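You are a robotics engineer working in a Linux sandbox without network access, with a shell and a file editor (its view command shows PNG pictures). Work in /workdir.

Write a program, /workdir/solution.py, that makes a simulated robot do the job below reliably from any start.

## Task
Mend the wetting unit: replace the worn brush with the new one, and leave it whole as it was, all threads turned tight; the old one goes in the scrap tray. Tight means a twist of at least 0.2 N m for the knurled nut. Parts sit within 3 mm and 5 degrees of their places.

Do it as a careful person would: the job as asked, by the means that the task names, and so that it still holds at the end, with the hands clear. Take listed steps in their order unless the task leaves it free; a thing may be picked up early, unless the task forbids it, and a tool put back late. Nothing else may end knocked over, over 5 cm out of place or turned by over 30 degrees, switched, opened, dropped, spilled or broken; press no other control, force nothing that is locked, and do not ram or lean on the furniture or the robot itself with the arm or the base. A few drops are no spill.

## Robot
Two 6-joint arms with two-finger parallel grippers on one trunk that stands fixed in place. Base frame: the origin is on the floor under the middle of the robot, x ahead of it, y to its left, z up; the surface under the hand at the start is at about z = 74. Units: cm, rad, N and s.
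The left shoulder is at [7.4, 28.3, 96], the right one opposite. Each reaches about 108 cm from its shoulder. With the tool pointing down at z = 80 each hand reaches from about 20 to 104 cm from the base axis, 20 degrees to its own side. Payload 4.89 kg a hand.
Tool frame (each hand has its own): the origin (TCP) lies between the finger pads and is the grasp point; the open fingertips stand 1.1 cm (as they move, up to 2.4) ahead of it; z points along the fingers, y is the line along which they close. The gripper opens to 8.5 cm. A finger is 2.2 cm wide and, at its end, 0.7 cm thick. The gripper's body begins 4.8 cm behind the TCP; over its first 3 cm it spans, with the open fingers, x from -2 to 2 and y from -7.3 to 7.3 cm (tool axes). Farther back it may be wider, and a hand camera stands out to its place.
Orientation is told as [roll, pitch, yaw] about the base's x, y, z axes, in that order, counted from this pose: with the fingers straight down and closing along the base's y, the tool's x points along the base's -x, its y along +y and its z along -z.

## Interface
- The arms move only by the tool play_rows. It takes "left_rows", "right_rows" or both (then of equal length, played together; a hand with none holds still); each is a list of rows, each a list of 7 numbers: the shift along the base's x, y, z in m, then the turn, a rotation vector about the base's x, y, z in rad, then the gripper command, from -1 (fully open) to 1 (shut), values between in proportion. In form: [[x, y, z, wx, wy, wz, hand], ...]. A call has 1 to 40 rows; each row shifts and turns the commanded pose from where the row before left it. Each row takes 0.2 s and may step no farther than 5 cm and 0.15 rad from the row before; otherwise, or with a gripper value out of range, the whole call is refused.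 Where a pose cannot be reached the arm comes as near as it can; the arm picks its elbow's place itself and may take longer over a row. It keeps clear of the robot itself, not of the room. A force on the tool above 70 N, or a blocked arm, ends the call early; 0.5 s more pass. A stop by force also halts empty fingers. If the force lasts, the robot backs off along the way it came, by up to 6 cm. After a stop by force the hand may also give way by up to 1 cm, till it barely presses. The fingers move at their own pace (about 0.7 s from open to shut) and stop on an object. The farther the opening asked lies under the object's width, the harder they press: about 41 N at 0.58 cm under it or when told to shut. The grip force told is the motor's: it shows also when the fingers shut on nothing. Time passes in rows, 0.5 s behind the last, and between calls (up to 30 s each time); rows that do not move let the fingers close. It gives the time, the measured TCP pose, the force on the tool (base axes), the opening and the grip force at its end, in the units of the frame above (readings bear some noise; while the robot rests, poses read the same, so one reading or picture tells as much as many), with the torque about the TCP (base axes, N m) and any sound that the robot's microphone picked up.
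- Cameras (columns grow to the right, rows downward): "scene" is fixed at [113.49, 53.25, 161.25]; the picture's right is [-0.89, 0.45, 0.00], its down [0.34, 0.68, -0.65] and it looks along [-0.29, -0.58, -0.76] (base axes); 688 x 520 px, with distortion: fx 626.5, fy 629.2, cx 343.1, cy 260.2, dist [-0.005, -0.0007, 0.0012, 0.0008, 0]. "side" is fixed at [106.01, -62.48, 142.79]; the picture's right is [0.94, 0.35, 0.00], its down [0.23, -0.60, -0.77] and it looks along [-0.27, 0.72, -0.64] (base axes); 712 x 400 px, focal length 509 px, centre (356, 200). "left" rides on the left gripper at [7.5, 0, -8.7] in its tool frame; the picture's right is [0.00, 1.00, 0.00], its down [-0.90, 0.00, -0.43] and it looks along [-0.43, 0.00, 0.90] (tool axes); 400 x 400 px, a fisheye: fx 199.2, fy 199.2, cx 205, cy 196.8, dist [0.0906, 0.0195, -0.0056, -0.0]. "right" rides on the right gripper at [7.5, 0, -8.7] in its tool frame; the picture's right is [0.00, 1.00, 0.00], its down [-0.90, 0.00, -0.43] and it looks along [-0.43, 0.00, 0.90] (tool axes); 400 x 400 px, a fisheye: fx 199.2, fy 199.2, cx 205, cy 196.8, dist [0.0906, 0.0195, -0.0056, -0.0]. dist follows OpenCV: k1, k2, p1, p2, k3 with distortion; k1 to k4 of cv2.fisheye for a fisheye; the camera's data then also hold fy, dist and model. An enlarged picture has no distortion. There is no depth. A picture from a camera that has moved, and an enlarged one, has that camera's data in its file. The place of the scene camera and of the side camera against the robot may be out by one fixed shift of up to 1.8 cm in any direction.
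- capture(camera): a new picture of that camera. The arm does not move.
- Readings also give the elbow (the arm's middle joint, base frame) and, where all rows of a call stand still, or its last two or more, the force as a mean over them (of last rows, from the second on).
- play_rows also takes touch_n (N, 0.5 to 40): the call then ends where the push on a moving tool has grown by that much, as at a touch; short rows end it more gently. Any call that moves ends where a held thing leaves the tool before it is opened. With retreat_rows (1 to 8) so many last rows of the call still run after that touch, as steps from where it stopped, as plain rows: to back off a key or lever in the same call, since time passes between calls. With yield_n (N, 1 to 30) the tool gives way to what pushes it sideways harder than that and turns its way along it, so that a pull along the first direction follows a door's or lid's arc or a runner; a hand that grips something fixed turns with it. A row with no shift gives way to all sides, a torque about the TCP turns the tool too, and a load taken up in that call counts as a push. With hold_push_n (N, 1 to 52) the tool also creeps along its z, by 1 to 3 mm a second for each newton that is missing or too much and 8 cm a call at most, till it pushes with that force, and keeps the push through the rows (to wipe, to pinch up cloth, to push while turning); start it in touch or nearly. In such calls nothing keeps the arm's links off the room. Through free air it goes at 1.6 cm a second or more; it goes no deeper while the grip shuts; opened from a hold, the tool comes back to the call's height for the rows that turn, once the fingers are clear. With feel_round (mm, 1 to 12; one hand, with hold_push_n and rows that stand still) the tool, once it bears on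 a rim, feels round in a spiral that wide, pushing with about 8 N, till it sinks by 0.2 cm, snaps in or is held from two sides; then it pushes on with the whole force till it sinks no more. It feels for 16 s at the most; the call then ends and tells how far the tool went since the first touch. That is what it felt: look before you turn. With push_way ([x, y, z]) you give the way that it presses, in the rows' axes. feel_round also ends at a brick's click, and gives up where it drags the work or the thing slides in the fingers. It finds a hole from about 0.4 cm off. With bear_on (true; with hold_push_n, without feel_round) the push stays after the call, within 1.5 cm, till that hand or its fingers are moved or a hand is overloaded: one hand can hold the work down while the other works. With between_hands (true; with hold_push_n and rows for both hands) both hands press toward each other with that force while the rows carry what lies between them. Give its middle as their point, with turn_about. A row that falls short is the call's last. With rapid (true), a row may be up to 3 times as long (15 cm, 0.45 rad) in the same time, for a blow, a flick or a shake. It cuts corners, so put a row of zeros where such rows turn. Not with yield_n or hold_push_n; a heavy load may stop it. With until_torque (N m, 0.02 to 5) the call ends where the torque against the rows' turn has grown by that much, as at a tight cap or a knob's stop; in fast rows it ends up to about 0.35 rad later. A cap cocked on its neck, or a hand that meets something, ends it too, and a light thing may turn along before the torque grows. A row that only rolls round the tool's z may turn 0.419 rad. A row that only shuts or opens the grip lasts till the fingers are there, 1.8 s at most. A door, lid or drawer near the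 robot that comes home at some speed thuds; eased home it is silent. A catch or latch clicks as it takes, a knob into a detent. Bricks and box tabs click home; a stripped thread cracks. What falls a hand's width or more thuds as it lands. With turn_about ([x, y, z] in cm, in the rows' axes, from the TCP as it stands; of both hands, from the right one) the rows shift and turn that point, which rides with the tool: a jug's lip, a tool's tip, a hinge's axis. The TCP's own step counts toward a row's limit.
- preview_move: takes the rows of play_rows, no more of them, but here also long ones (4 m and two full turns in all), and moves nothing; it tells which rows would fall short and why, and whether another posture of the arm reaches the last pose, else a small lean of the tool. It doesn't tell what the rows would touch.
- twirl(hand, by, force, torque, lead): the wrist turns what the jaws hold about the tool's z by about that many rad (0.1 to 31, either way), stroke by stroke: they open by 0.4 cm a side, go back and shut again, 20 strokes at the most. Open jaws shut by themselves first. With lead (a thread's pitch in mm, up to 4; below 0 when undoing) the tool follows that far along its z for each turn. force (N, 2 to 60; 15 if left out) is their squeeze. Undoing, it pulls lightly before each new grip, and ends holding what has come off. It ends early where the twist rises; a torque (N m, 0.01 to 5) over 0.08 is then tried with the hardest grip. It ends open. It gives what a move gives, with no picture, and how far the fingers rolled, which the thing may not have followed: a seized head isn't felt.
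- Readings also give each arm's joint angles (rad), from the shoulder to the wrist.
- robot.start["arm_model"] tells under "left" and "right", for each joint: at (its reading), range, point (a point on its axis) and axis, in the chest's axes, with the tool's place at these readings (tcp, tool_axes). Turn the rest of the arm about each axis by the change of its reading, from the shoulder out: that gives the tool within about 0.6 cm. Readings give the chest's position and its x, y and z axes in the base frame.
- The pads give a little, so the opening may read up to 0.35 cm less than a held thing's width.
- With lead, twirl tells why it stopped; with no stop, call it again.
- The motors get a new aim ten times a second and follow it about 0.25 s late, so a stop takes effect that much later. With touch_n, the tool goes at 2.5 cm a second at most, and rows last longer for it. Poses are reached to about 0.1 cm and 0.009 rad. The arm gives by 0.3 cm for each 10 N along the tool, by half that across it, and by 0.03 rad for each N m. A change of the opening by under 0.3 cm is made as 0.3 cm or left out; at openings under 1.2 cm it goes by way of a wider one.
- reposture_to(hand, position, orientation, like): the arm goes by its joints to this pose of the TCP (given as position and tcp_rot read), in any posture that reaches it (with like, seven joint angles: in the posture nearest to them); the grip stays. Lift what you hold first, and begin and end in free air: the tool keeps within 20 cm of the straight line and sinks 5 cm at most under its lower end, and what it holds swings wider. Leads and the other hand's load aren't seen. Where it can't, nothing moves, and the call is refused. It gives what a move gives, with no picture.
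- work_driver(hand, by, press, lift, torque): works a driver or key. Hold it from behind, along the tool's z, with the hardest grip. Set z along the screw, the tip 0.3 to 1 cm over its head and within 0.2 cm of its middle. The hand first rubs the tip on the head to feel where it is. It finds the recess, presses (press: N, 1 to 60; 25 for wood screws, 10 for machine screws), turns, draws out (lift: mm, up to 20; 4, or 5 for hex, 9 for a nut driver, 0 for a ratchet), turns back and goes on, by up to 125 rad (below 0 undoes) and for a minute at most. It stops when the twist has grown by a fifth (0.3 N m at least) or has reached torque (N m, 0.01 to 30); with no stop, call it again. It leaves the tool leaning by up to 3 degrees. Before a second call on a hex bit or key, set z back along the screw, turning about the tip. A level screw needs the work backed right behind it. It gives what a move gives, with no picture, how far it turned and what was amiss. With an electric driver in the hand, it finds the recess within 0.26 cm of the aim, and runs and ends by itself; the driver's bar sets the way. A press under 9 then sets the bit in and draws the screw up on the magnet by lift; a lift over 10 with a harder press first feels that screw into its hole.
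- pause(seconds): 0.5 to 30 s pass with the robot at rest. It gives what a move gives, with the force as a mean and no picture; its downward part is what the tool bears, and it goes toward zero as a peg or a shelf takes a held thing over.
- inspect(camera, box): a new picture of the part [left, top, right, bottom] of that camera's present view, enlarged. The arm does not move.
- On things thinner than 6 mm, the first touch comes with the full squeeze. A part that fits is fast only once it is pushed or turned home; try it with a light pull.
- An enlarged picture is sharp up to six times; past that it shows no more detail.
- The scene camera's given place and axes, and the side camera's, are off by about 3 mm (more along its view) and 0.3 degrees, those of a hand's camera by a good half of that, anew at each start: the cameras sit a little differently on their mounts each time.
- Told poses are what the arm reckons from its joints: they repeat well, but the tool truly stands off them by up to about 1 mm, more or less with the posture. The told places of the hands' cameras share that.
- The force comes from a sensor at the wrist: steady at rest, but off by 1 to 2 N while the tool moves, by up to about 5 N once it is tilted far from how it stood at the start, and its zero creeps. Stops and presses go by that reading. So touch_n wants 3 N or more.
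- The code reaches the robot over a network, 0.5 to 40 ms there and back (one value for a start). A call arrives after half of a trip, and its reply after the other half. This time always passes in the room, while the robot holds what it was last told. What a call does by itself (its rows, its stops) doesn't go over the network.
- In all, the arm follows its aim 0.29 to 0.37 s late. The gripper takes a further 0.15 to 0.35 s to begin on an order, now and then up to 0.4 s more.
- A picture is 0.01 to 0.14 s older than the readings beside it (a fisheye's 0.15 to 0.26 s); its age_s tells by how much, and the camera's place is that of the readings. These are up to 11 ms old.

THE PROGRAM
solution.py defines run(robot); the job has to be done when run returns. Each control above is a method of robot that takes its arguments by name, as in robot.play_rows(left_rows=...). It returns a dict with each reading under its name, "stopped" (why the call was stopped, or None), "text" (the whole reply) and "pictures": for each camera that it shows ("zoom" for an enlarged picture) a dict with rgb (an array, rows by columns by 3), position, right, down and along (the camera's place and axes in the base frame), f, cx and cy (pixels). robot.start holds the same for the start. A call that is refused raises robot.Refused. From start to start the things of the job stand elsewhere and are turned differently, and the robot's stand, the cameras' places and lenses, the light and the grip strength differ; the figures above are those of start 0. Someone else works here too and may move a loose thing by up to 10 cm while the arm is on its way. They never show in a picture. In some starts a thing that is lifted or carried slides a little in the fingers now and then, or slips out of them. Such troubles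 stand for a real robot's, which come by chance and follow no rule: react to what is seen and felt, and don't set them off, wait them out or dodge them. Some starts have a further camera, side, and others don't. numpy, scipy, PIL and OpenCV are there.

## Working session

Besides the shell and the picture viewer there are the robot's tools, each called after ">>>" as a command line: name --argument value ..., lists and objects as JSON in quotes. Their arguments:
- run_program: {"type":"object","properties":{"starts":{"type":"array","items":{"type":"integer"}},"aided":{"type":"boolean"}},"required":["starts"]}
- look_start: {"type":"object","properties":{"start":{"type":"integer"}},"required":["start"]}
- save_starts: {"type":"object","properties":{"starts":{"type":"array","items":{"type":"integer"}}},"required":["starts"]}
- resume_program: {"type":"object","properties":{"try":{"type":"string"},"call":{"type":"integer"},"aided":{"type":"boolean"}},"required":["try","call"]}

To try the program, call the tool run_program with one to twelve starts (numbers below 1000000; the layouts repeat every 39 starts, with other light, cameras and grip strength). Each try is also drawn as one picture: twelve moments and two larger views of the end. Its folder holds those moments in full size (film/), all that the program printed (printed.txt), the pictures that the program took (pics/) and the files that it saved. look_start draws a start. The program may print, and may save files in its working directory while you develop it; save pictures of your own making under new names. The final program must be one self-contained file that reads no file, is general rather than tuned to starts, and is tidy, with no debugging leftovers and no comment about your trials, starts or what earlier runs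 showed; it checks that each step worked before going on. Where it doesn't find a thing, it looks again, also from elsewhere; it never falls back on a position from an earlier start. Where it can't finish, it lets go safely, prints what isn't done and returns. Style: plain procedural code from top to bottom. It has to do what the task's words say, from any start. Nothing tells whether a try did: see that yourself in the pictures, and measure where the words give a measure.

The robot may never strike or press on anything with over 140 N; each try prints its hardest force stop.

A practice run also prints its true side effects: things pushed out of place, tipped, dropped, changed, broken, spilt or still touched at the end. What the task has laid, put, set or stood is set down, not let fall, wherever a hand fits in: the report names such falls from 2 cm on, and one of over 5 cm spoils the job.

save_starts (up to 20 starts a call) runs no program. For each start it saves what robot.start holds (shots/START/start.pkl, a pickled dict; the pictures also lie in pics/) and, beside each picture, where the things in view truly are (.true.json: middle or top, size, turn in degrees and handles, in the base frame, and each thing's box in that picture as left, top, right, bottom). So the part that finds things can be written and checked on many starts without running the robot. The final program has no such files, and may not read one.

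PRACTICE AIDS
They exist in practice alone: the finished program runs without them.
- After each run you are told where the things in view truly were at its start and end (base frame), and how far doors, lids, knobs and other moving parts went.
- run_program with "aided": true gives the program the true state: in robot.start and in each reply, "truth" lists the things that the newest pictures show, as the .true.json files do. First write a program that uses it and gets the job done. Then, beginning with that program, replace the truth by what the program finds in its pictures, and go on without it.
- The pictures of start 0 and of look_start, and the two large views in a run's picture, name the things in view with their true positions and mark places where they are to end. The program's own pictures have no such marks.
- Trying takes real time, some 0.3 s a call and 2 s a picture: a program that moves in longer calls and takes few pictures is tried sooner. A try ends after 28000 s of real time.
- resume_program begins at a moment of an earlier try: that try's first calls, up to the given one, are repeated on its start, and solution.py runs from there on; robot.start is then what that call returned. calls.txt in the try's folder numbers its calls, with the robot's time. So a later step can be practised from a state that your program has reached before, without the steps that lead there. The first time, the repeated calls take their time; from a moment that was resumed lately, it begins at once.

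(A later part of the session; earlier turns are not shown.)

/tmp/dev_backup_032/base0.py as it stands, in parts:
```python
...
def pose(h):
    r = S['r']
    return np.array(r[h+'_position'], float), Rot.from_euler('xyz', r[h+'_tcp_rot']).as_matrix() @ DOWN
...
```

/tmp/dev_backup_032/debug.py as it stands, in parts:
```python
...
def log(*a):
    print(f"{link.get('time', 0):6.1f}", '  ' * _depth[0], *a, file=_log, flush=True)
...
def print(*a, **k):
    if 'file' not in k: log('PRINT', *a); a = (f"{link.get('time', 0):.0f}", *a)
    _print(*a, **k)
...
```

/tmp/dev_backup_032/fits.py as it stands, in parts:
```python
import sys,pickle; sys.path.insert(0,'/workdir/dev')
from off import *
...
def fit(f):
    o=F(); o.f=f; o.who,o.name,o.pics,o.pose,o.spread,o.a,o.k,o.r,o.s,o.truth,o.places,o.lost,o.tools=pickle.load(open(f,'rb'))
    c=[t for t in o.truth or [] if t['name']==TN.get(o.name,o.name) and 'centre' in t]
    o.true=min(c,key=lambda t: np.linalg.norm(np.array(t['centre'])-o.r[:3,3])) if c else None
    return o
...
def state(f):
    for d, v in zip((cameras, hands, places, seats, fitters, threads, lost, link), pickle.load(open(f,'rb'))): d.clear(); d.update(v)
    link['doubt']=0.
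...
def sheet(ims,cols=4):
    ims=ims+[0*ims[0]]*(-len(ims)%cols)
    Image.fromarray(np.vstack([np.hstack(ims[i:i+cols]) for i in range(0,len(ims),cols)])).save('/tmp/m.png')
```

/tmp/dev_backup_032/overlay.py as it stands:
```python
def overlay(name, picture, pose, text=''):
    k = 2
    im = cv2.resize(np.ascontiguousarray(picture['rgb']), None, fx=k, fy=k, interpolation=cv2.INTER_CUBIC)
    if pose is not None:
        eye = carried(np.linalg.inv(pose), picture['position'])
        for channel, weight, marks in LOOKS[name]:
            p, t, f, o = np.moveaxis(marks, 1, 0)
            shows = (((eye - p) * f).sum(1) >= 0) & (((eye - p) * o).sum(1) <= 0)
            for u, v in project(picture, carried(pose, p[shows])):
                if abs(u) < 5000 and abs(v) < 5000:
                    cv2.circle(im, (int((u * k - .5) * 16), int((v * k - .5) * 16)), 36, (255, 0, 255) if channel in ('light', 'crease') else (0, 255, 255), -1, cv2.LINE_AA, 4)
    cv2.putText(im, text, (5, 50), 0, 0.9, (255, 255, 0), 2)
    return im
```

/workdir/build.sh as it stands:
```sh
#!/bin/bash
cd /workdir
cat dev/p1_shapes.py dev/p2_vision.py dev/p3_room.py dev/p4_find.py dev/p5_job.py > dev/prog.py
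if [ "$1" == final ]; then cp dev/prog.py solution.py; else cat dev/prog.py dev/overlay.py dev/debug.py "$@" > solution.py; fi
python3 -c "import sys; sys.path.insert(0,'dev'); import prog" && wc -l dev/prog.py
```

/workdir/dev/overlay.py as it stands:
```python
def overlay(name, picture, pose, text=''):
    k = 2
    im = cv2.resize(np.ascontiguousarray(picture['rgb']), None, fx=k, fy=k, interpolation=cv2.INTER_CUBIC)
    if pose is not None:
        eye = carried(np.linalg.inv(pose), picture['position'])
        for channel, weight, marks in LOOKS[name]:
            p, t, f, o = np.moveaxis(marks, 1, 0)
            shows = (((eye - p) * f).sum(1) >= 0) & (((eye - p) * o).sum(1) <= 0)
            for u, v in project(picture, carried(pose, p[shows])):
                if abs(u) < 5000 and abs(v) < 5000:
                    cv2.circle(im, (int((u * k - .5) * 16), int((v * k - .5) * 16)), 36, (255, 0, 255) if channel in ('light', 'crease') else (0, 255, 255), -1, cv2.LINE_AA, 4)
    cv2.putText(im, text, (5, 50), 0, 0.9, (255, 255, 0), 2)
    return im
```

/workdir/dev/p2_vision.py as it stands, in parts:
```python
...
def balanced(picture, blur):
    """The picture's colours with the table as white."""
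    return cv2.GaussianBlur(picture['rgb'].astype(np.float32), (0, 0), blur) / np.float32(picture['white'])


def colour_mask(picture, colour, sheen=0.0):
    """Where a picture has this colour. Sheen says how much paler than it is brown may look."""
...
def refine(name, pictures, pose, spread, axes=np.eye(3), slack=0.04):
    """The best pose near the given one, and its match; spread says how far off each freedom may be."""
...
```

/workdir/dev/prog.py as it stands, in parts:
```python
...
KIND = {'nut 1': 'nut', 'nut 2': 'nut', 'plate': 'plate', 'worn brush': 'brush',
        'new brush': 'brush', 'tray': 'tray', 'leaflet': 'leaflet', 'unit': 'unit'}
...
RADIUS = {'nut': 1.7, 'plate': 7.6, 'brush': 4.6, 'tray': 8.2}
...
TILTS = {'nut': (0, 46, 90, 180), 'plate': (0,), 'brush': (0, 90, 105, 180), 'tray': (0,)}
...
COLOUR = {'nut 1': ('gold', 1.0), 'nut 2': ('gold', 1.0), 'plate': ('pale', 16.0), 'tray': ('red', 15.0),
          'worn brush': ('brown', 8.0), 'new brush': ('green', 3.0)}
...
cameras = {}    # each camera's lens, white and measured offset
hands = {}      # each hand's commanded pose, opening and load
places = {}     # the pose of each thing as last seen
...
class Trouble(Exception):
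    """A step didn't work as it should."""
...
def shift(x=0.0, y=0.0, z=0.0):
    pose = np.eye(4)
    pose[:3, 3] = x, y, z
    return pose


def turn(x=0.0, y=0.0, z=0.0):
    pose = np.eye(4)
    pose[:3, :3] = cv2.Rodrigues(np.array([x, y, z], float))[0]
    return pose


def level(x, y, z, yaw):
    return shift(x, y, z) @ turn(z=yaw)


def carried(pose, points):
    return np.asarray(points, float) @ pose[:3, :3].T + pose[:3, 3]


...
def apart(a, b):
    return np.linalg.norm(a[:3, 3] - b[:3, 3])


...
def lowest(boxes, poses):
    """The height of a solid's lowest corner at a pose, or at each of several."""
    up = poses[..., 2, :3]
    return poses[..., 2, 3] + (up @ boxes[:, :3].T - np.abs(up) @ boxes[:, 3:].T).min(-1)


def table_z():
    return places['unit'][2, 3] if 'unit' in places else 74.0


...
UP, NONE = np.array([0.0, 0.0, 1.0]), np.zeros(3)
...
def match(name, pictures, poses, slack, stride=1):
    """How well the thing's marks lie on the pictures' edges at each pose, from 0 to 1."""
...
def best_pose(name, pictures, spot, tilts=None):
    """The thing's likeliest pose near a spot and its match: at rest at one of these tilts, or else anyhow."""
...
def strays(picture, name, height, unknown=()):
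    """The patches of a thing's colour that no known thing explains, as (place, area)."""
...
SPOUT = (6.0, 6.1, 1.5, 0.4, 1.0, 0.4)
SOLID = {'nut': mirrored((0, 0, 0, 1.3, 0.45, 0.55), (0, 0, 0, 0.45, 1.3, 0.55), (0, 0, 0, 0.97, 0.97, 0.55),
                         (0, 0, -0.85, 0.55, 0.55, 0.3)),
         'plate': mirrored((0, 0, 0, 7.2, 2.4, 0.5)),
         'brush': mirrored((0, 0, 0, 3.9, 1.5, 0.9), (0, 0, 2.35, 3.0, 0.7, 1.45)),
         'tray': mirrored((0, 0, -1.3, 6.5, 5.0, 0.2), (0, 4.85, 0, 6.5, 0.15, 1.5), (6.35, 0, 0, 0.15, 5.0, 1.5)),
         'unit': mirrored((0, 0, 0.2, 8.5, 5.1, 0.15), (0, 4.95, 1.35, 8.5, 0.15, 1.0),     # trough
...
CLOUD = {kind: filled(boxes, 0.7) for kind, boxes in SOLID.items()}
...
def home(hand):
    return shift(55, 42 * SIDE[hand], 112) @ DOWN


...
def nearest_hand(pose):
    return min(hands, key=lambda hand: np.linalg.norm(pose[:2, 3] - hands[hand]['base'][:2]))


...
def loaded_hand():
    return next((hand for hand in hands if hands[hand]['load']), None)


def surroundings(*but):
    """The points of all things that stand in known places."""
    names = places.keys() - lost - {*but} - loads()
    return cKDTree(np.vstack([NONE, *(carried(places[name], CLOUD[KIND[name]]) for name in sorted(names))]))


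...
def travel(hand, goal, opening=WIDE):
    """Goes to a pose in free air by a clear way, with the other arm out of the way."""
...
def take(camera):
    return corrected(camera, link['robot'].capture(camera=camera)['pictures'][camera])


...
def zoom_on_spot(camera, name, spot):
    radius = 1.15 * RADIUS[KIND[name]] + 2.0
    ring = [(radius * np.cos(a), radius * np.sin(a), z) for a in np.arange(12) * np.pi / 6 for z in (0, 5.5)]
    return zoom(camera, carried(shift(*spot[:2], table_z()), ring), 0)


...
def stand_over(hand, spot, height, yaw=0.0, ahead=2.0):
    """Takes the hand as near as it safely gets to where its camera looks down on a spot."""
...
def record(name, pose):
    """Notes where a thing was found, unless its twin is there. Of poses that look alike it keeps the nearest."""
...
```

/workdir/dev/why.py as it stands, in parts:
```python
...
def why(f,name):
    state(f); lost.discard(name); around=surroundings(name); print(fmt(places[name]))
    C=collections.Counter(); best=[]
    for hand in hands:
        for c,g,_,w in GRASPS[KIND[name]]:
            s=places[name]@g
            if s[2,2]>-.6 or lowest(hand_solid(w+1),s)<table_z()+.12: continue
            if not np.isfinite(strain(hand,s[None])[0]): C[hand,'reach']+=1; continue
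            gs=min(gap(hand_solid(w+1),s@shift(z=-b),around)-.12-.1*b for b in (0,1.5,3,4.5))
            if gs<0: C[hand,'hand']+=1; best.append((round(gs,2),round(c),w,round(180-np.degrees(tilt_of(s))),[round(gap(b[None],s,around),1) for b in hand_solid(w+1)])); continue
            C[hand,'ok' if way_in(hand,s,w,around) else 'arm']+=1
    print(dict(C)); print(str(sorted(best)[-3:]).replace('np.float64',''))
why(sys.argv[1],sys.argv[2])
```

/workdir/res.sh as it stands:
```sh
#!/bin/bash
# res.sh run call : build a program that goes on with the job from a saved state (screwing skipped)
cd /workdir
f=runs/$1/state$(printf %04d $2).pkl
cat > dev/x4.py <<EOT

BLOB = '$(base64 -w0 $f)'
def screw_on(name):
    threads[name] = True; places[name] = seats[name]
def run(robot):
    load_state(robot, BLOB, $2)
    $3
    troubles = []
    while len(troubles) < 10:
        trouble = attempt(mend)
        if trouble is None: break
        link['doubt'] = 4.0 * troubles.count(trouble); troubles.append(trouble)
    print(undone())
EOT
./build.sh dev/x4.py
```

```bash
cd /workdir && cat > /tmp/v.py <<'EOF'
import sys,re; sys.path.insert(0,'/workdir/dev')
from fits import *
good=[];bad=[];ims=[];seen=set();cases=[]
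for lg in sorted(glob.glob('/workdir/runs/0[234]*/log.txt')):
    for m in re.finditer(r'fit#(\d+) tumbled plate.*TRUE',open(lg).read()):
        f=lg[:-7]+'fit%03d.pkl'%int(m[1]); o=fit(f)
        if not o.true: continue
        c=np.array(o.true['centre']); t=o.true.get('tilt',0)
        if np.linalg.norm(c[:2]-o.pose[:2,3])>7: continue
        if np.linalg.norm(c-o.r[:3,3])<.6:
            if 8<t<172: good.append((round(o.s,2),round(t))); cases.append((f,o.r))
            continue
        cands=[level(*c,np.radians(o.true['yaw']))@turn(x=s*np.radians(t)) for s in (1,-1)]
        r,s=max((refine('plate',o.pics,p,[.15]*3+[.05]*3) for p in cands),key=lambda a:a[1])
        bad.append((f[18:-4].replace('start','').replace('fit',''),round(o.s,2),round(s,2),round(t),round(np.linalg.norm(c[:2]-o.pose[:2,3]),1))); cases.append((f,r))
        if lg not in seen and '042' in lg: seen.add(lg); ims+=[cv2.resize(overlay('plate',p,r),(420,420),interpolation=cv2.INTER_AREA) for p in o.pics]
print(str(sorted(good)).replace('np.float64','').replace('np.float32','')); print(str(bad).replace('np.float64','').replace('np.float32',''))
sheet(ims,3); pickle.dump(cases,open('/tmp/cases.pkl','wb'))
EOF
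python /tmp/v.py | tr -d '() '
```

```text
[0.6,39,0.63,39,0.63,39,0.63,141,0.7,49,0.71,43,0.75,141,0.82,141,0.9,18,0.9,157]
['129/109',0.76,0.61,39,1.2,'129/119',0.5,0.65,39,6.6,'102/065',0.38,0.44,90,1.2,'102/077',0.41,0.49,90,2.0,'102/113',0.42,0.42,90,0.3,'102/126',0.4,0.42,90,1.3,'102/138',0.41,0.48,90,2.0,'102/174',0.41,0.39,90,0.3,'102/187',0.38,0.44,90,1.2,'102/199',0.41,0.49,90,2.1,'102/235',0.43,0.42,90,0.3,'102/248',0.39,0.41,90,1.3,'102/260',0.41,0.49,90,2.0,'102/296',0.41,0.4,90,0.3]
```

View /tmp/m.png

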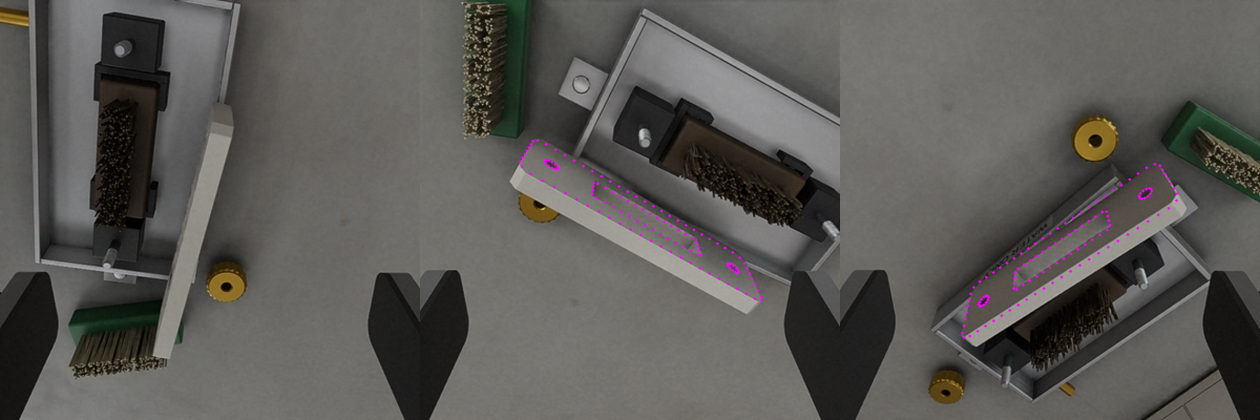

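```bash
cd /workdir && grep -E "find @|spot_from_near|fit#.*tumbled plate 0\.[5-9]" runs/042_start68/log.txt | awk '$1>300 && $1<1000' | cut -c1-80 | tr -s ' ' | tail -32; P=runs/042_start68/pics; ls $P/*.png | grep -v zoom | sed "s#$P/##" | tr '\n' ' ' | cut -c230-520
```

```text
 312.7 find @130 plate
 315.4 spot_from_near @132 plate left [74.15 3.62 76.43] 0.45
 331.9 spot_from_near @139 plate left [99.32 15.35 76.43] 0.45
 363.9 spot_from_near @151 plate left [75.14 3.51 76.43] 0.42
 376.6 spot_from_near @157 plate right [ 90.64 -14.33 76.43] 0.42
 407.7 spot_from_near @166 plate left [74.47 2.62 76.43] 0.38
 424.2 spot_from_near @173 plate left [106.64 10.61 76.43] 0.38
 454.5 spot_from_near @181 plate right [97.29 -5.29 76.43] 0.35
 469.6 spot_from_near @188 plate left [74.75 7.01 76.43] 0.35
 505.1 spot_from_near @198 plate left [100.05 13.83 76.43] 0.35
 520.5 spot_from_near @205 plate left [74.71 0.34 76.43] 0.35
 561.1 find @215 plate
 565.9 spot_from_near @217 plate left [74.03 3.49 76.43] 0.45
 582.3 spot_from_near @224 plate left [100.3 10.03 76.43] 0.45
 613.8 spot_from_near @236 plate right [ 88.89 -11.28 76.43] 0.42
 625.5 spot_from_near @242 plate left [75.15 3.53 76.43] 0.42
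 662.1 spot_from_near @252 plate left [74.88 1.1 76.43] 0.38
 678.4 spot_from_near @259 plate right [79.44 -3.92 82.98] 0.38
 713.9 spot_from_near @269 plate right [96.81 -5.22 76.43] 0.35
 729.0 spot_from_near @276 plate left [74.81 7.05 76.43] 0.35
 764.7 spot_from_near @286 plate right [74.64 -0.89 76.43] 0.35
 805.6 find @296 plate
 810.7 spot_from_near @298 plate left [73.9 3.8 76.43] 0.45
 827.0 spot_from_near @305 plate left [98.2 12.55 76.43] 0.45
 858.6 spot_from_near @317 plate left [75.13 3.65 76.43] 0.42
 871.4 spot_from_near @323 plate right [ 89.06 -16.12 76.43] 0.42
 902.4 spot_from_near @332 plate left [74.22 3.9 76.43] 0.38
 918.9 spot_from_near @339 plate right [89.06 -0.57 76.43] 0.38
 941.2 fit#339 tumbled plate 0.82 <88.13 0.02 76.42 y-90.0 t39.3> d [-0.9
 137_scene.png 142_left.png 150_scene.png 162_right.png 180_scene.png 181_side.png 182_right.png 183_left.png 200_right.png 216_left.png 235_right.png 250_scene.png 255_right.png 273_scene.png 274_side.png 275_right.png 276_left.png 293_right.png 311_left.png 330_right.png 337_scene.png 342
```

```bash
cd /workdir && cat dev/util.py | head -30; cat > /tmp/v.py <<'EOF'
import sys; sys.path.insert(0,'/workdir/dev')
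from fits import *
state('/workdir/runs/042_start68/state0130.pkl'); ims=[]
for n in ('162_right','180_scene','200_right'):
    rgb=np.array(Image.open(f'/workdir/runs/042_start68/pics/{n}.png').convert('RGB')); p={'rgb':rgb,'white':cameras[n[4:]]['white']}
    m=cv2.medianBlur(colour_mask(p,'pale').astype(np.uint8),3); im=rgb.copy()
    cs,_=cv2.findContours(m,cv2.RETR_LIST,cv2.CHAIN_APPROX_NONE); cv2.drawContours(im,cs,-1,(255,0,255),1)
    ims.append(cv2.resize(im,(im.shape[1]*450//im.shape[0],450)))
Image.fromarray(np.hstack(ims)).save('/tmp/m.png')
EOF
python /tmp/v.py
```

```text
import json, glob, pickle, numpy as np, cv2
from PIL import Image
def load(f):
    d=json.load(open(f.replace('.png','.json')))
    for k in ('position','right','down','along'): d[k]=np.array(d[k],float)
    d['rgb']=np.array(Image.open(f).convert('RGB')); return d
def start(s): return pickle.load(open(f'/workdir/shots/{s}/start.pkl','rb'))
def truth(s):
    th={}
    for f in glob.glob(f'/workdir/shots/{s}/pics/*.true.json'):
        for t in json.load(open(f))['things']:
            th[t['name']]=(np.array(t.get('centre') or t.get('top')),t['yaw'])
    return th
def proj(pic,P):
    d=P-pic['position']; z=d@pic['along']
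    return np.stack([pic['cx']+pic['f']*(d@pic['right'])/z, pic['cy']+pic.get('fy',pic['f'])*(d@pic['down'])/z],-1)
def rect(pic,o,u,v,su,sv,res):
    a,b=np.meshgrid(np.arange(-su,su,res),np.arange(-sv,sv,res))
    uv=proj(pic,np.array(o)+a[...,None]*np.array(u)+b[...,None]*np.array(v)).astype(np.float32)
    return cv2.remap(pic['rgb'],uv[...,0],uv[...,1],cv2.INTER_LINEAR)
```

View /tmp/m.png

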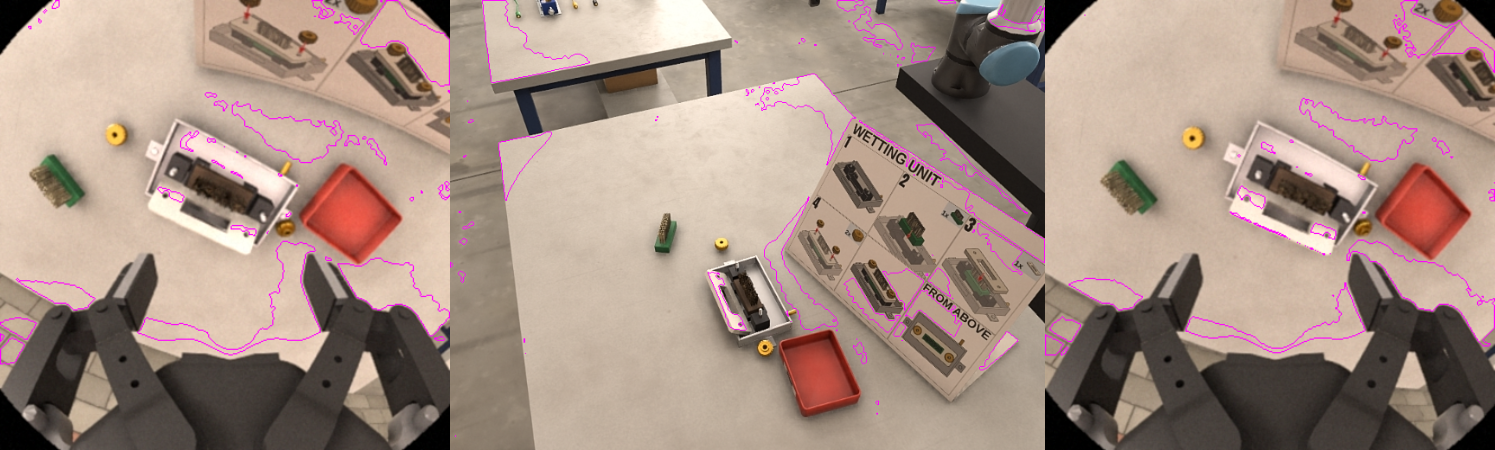

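```bash
cd /workdir && cat > /tmp/e.py <<'EOF'
import sys,re; sys.path.insert(0,'/workdir'); from ed import *
fn('likely_spots','''
def untried(name, spots, tried):
    """Those of the spots that neither a tried one nor an earlier one covers."""
    kept = []
    for spot in spots:
        if all(np.linalg.norm((spot - other)[:2]) > 1.6 + RADIUS[KIND[name]] / 5 for other in (*tried, *kept)):
            kept.append(spot)
    return kept


def likely_spots(name, pictures, tried=()):
    """Where to look next for a lost thing: where its colour shows, and at or round its last place."""
    last = places.get(name, places['unit'])[:3, 3]
    patches = [patch for picture in pictures for patch in strays(picture, name, np.clip(last[2] - table_z(), 1.3, 2.5))]
    patches.sort(key=lambda patch: np.linalg.norm(patch[0] - last) - 5 * min(patch[1] / COLOUR[name][1], 5))
    coloured = untried(name, [spot for spot, _ in patches], tried)
    ring = last + (2.5 + 0.6 * RADIUS[KIND[name]]) * np.array([NONE, *np.eye(3)[:2], *-np.eye(3)[:2]])
    nearby = untried(name, ring, tried) if name in places else []
    return untried(name, coloured[:1] + nearby[:1] + coloured[1:2], tried)
''')
fn('spot_from_near','''
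def spot_from_near(name, hand, spot):
    """Looks at a spot from three sides for a thing that may lie anyhow. Gives its likeliest pose and its match."""
    views, kind = [], KIND[name]
    for yaw in (-1.9, 0.0, 1.9):
        stand_over(hand, spot, 10 + RADIUS[kind], yaw, -1.5 - RADIUS[kind] / 2)
        views.append(zoom_on_spot(hand, name, spot))
    pose, score = best_pose(name, views, spot, TILTS[kind])
    if name != 'tray':
        tumbled, better = best_pose(name, views, spot)
        propped = surroundings().query(carried(tumbled, CLOUD[kind]))[0].min() < 0.8
        grounded = lowest(SOLID[kind], tumbled) < table_z() + 0.4
        if better > score + (0.05 if propped else 0.2 if grounded else 1):
            pose, score = tumbled, better
    return pose, score


def look_out(lookout):
    """A picture from above a place or, if none is given, one from each camera with the free hands out of the way."""
    if lookout is None:
        for hand in hands:
            if not hands[hand]['load']:
                travel(hand, home(hand))
        return [take(camera) for camera in cameras]
    hand = loaded_hand() or nearest_hand(lookout)
    stand_over(hand, lookout[:3, 3], 20)
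    return [take(hand)]
''')
fn('find','''
def find(name):
    """Searches for a thing: round its last place, with every camera from afar, then all over the table.

    A faint sighting counts only if the whole search brings no clear one.
    """
    unit, last = places['unit'], places.get(name, places['unit'])
    tried, faint = [], []
    for lookout in (last, None, shift(x=8) @ last, shift(y=25) @ unit, shift(y=-25) @ unit):
        for spot in likely_spots(name, look_out(lookout), tried):
            pose, score = spot_from_near(name, loaded_hand() or nearest_hand(shift(*spot)), spot)
            if score > 0.45 and record(name, pose):
                return
            tried.append(spot)
            if score > 0.35 and apart(pose, unit @ shift(*SPOUT[:3])) > 1.3:
                faint.append((score, pose))
    if not any(record(name, pose) for _, pose in sorted(faint, key=lambda sighting: -sighting[0])):
        raise Trouble(f'the {name} is nowhere to be seen')
''')
EOF
python /tmp/e.py; ./res.sh 042_start68 130; awk 'length>120' dev/prog.py; cat > /tmp/v.py <<'EOF'
import re,glob,collections,numpy as np
# how often did a true sighting score under 0.45?
C=collections.defaultdict(list)
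for lg in sorted(glob.glob('/workdir/runs/0[234]*/log.txt')):
    for m in re.finditer(r'level (\D+?)(?: \d)? (0\.\d\d) <(\S+) (\S+) .*\n.*tumbled \D+?(?: \d)? (0\.\d\d) <(\S+) (\S+) .*TRUE \[(\S+), (\S+),',open(lg).read()):
        if np.hypot(float(m[6])-float(m[8]),float(m[7])-float(m[9]))<1.7: C[m[1]].append(max(float(m[2]),float(m[5])))
for k,v in C.items(): print(k,len(v),sorted(v)[:8])
EOF
python /tmp/v.py
```

```text
1619 dev/prog.py
nut 172 [0.65, 0.67, 0.67, 0.68, 0.68, 0.69, 0.69, 0.69]
plate 39 [0.6, 0.63, 0.63, 0.63, 0.67, 0.7, 0.71, 0.72]
worn brush 49 [0.47, 0.48, 0.48, 0.49, 0.49, 0.49, 0.51, 0.51]
new brush 44 [0.57, 0.57, 0.59, 0.6, 0.61, 0.62, 0.63, 0.63]
```

>>> resume_program --try "042_start68" --call 130 --aided true

```text
start 68: the program ran to its end; ended at 874 s after 219 calls; force stops 0; side effects: none; picture: runs/044_start68/film.png
truly, at the start (base frame, cm): new brush middle [94.0, -21.6, 76.3], turned -118.0 degrees; clamp plate middle [84.0, 0.0, 77.5], turned 90.0 degrees; knurled nut middle [84.0, -5.8, 78.9], turned 90.0 degrees; knurled nut middle [84.0, 5.8, 78.9], turned 90.0 degrees; worn brush middle [84.0, 0.0, 77.5], turned 90.0 degrees; scrap tray top [79.4, 18.4, 74.4], turned 89.0 degrees; scrap tray middle [79.4, 18.4, 75.5], turned 89.0 degrees; leaflet middle [57.3, 8.1, 87.3], turned 106.0 degrees
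truly, at the end (base frame, cm): new brush middle [84.0, 0.1, 77.5], turned -90.0 degrees; clamp plate middle [84.0, 0.0, 77.5], turned 89.0 degrees; knurled nut middle [84.0, -5.8, 79.5], turned -91.0 degrees; knurled nut middle [84.0, 5.8, 79.5], turned 46.0 degrees; worn brush middle [78.7, 18.4, 76.7], turned 85.0 degrees; scrap tray top [78.7, 18.5, 74.4], turned 84.0 degrees; scrap tray middle [78.7, 18.5, 75.5], turned 84.0 degrees; leaflet middle [57.3, 8.1, 87.3], turned 106.0 degrees
415 Trouble: the tray is not where it seemed to be
446 Trouble: the new brush slipped from the fingers
639 Trouble: the nut 2 is not where it should be
874 []
```

```bash
cd /workdir && ./build.sh final && awk 'length>120' solution.py | wc -l && wc -l solution.py && python -c "import ast;ast.parse(open('solution.py').read())" && diff /tmp/final_039.py solution.py | head -300
```

```text
1619 dev/prog.py
0
1619 solution.py
63c63
< bumps = []      # the grips on the way to which the hand has met something unforeseen
---
> bumps = []      # the grips to which the hand has lately found its way barred
402a403
>     alike = {KIND[name]: CLOUD[KIND[name]], **(BRASS if name in NUTS else {'leaflet': CLOUD['leaflet']})}
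404,405c405,406
<         if KIND[known] in ('leaflet', KIND[name]):
<             outline = cv2.convexHull(np.int32(project(picture, carried(places[known], CLOUD[KIND[known]]))))
---
>         if KIND[known] in alike:
>             outline = cv2.convexHull(np.int32(project(picture, carried(places[known], alike[KIND[known]]))))
421c422,423
<     nuts = [patch for patch in strays(picture, 'nut 1', PLATE_TOP + FOOT['nut'], NUTS) if 2.2 < patch[1] < 13]
---
>     patches = strays(picture, 'nut 1', PLATE_TOP + FOOT['nut'], (*NUTS, 'unit'))
>     nuts = [patch for patch in patches if 2.2 < patch[1] < 13]
473a476
> SPOUT = (6.0, 6.1, 1.5, 0.4, 1.0, 0.4)
484c487
<                           (9.55, 0, 0.35, 1.05, 1.05, 0.35), (6.0, 6.1, 1.5, 0.4, 1.0, 0.4))}
---
>                           (9.55, 0, 0.35, 1.05, 1.05, 0.35), SPOUT)}
487a491,492
> # What else has the nuts' colour: the unit's spout and the leaflet's drawings.
> BRASS = {'unit': filled([SPOUT], 1.0), 'leaflet': carried(SHEET, filled([(0, 2, 0, 22.2, 14.5, 0)], 50))}
604,609c609,610
< def route(hand, goal, opening):
<     """The stops of the lowest clear way to a pose, or None. Near its ends it may be as narrow as they are."""
<     around = surroundings()
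<     ends = np.array([hands[hand]['aim'], goal])
<     spare = [room(hand, end, opening, around) - 0.1 for end in ends]
<     a, b = (pose_numbers(hand, end) for end in ends)
---
> def ways_between(hand, a, b):
>     """The ways to try, each as the clearance wanted and its stops: low and plain ones first, then winding ones."""
616,620c617,632
<             stops = [a, a + up * rise_a, *detour, b + up * rise_b, b]
<             poses = RANDOM.permutation([goal, *through(stops, 1.0)])
<             needs = (spare + 0.2 * np.linalg.norm(poses[:, None, :2, 3] - ends[:, :2, 3], axis=2)).min(1)
<             if all(room(hand, pose, opening, around) > min(need, wanted) for pose, need in zip(poses, needs)):
<                 return stops
---
>             yield wanted, [a, a + up * rise_a, *detour, b + up * rise_b, b]
>     for size in np.linspace(6, 26, 1500):
>         swerves = [[*RANDOM.uniform([-size, -size, 0], size), *-RANDOM.uniform() * end[3:5], 0] for end in (a, b)]
>         yield 1.0, [a, a + swerves[0], b + swerves[1], b]
> 
> 
> def route(hand, goal, opening):
>     """The stops of the first clear way to a pose, or None. Near its ends it may be as narrow as they are."""
>     around = surroundings()
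>     ends = np.array([hands[hand]['aim'], goal])
>     spare = [room(hand, end, opening, around) - 0.1 for end in ends]
>     for wanted, stops in ways_between(hand, *(pose_numbers(hand, end) for end in ends)):
>         poses = RANDOM.permutation([goal, *through(stops, 1.0)])
>         needs = (spare + 0.2 * np.linalg.norm(poses[:, None, :2, 3] - ends[:, :2, 3], axis=2)).min(1)
>         if all(room(hand, pose, opening, around) > min(need, wanted) for pose, need in zip(poses, needs)):
>             return stops
786,787c798,808
< def likely_spots(name, pictures):
<     """The two places where a lost thing most likely is, by its colour and by where it was last."""
---
> def untried(name, spots, tried):
>     """Those of the spots that neither a tried one nor an earlier one covers."""
>     kept = []
>     for spot in spots:
>         if all(np.linalg.norm((spot - other)[:2]) > 1.6 + RADIUS[KIND[name]] / 5 for other in (*tried, *kept)):
>             kept.append(spot)
>     return kept
> 
> 
> def likely_spots(name, pictures, tried=()):
>     """Where to look next for a lost thing: where its colour shows, and at or round its last place."""
789,795c810,815
<     ranked = [(np.linalg.norm(spot - last) - 5 * min(area / COLOUR[name][1], 5), spot) for picture in pictures
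<               for spot, area in strays(picture, name, np.clip(last[2] - table_z(), 1.3, 2.5))]
<     spots = []
<     for _, spot in sorted(ranked + [(3.0, last)] * (name in places), key=lambda one: one[0]):
<         if all(np.linalg.norm((spot - other)[:2]) > 2 for other in spots):
<             spots.append(spot)
<     return spots[:2]
---
>     patches = [patch for picture in pictures for patch in strays(picture, name, np.clip(last[2] - table_z(), 1.3, 2.5))]
>     patches.sort(key=lambda patch: np.linalg.norm(patch[0] - last) - 5 * min(patch[1] / COLOUR[name][1], 5))
>     coloured = untried(name, [spot for spot, _ in patches], tried)
>     ring = last + (2.5 + 0.6 * RADIUS[KIND[name]]) * np.array([NONE, *np.eye(3)[:2], *-np.eye(3)[:2]])
>     nearby = untried(name, ring, tried) if name in places else []
>     return untried(name, coloured[:1] + nearby[:1] + coloured[1:2], tried)
807,808c827,828
< def spot_from_near(name, hand, spot, least):
<     """Looks at a spot from three sides for a thing that may lie anyhow. Tells whether it is there."""
---
> def spot_from_near(name, hand, spot):
>     """Looks at a spot from three sides for a thing that may lie anyhow. Gives its likeliest pose and its match."""
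820c840,852
<     return score > least and record(name, pose)
---
>     return pose, score
> 
> 
> def look_out(lookout):
>     """A picture from above a place or, if none is given, one from each camera with the free hands out of the way."""
>     if lookout is None:
>         for hand in hands:
>             if not hands[hand]['load']:
>                 travel(hand, home(hand))
>         return [take(camera) for camera in cameras]
>     hand = loaded_hand() or nearest_hand(lookout)
>     stand_over(hand, lookout[:3, 3], 20)
>     return [take(hand)]
824,838c856,865
<     """Searches for a thing: round its last place, with every camera from afar, then all over the table."""
<     last = places.get(name, places['unit'])
<     lookouts = [last, None, shift(x=8) @ last, shift(y=25) @ places['unit'], shift(y=-25) @ places['unit']]
<     for lookout, least in zip(lookouts, (0.45, 0.42, 0.38, 0.35, 0.35)):
<         if lookout is None:
<             for hand in hands:
<                 if not hands[hand]['load']:
<                     travel(hand, home(hand))
<             pictures = [take(camera) for camera in cameras]
<         else:
<             hand = loaded_hand() or nearest_hand(lookout)
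<             stand_over(hand, lookout[:3, 3], 20)
<             pictures = [take(hand)]
<         for spot in likely_spots(name, pictures):
<             if spot_from_near(name, loaded_hand() or nearest_hand(shift(*spot)), spot, least):
---
>     """Searches for a thing: round its last place, with every camera from afar, then all over the table.
> 
>     A faint sighting counts only if the whole search brings no clear one.
>     """
>     unit, last = places['unit'], places.get(name, places['unit'])
>     tried, faint = [], []
>     for lookout in (last, None, shift(x=8) @ last, shift(y=25) @ unit, shift(y=-25) @ unit):
>         for spot in likely_spots(name, look_out(lookout), tried):
>             pose, score = spot_from_near(name, loaded_hand() or nearest_hand(shift(*spot)), spot)
>             if score > 0.45 and record(name, pose):
840c867,871
<     raise Trouble(f'the {name} is nowhere to be seen')
---
>             tried.append(spot)
>             if score > 0.35 and apart(pose, unit @ shift(*SPOUT[:3])) > 1.3:
>                 faint.append((score, pose))
>     if not any(record(name, pose) for _, pose in sorted(faint, key=lambda sighting: -sighting[0])):
>         raise Trouble(f'the {name} is nowhere to be seen')
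1077,1079c1108,1112
<     return [option for hand in hands for option in
<             zip(costs + strain(hand, starts) + apart(hands[hand]['aim'], places[name]) / 25,
<                 itertools.repeat(hand), grasps)]
---
>     options = []
>     for hand in hands:
>         extra = apart(hands[hand]['aim'], places[name]) / 25 + RANDOM.uniform(0, 5 * len(bumps))
>         options += zip(costs + strain(hand, starts) + extra, itertools.repeat(hand), grasps)
>     return options
1164c1197,1201
<     travel(hand, places[name] @ grasp @ shift(z=-STAND_OFF), opening)
---
>     try:
>         travel(hand, places[name] @ grasp @ shift(z=-STAND_OFF), opening)
>     except Trouble:
>         bumps.append(places[name] @ grasp)
>         raise
1316c1353
<         if name not in loads():
---
>         if name not in loads() and not seated(name):
1330c1367
<         carry = best_carry(name, np.array(goals), goals[0], hand if fitted else None)
---
>         carry = len(bumps) < 2 and best_carry(name, np.array(goals), goals[0], hand if fitted else None)
```

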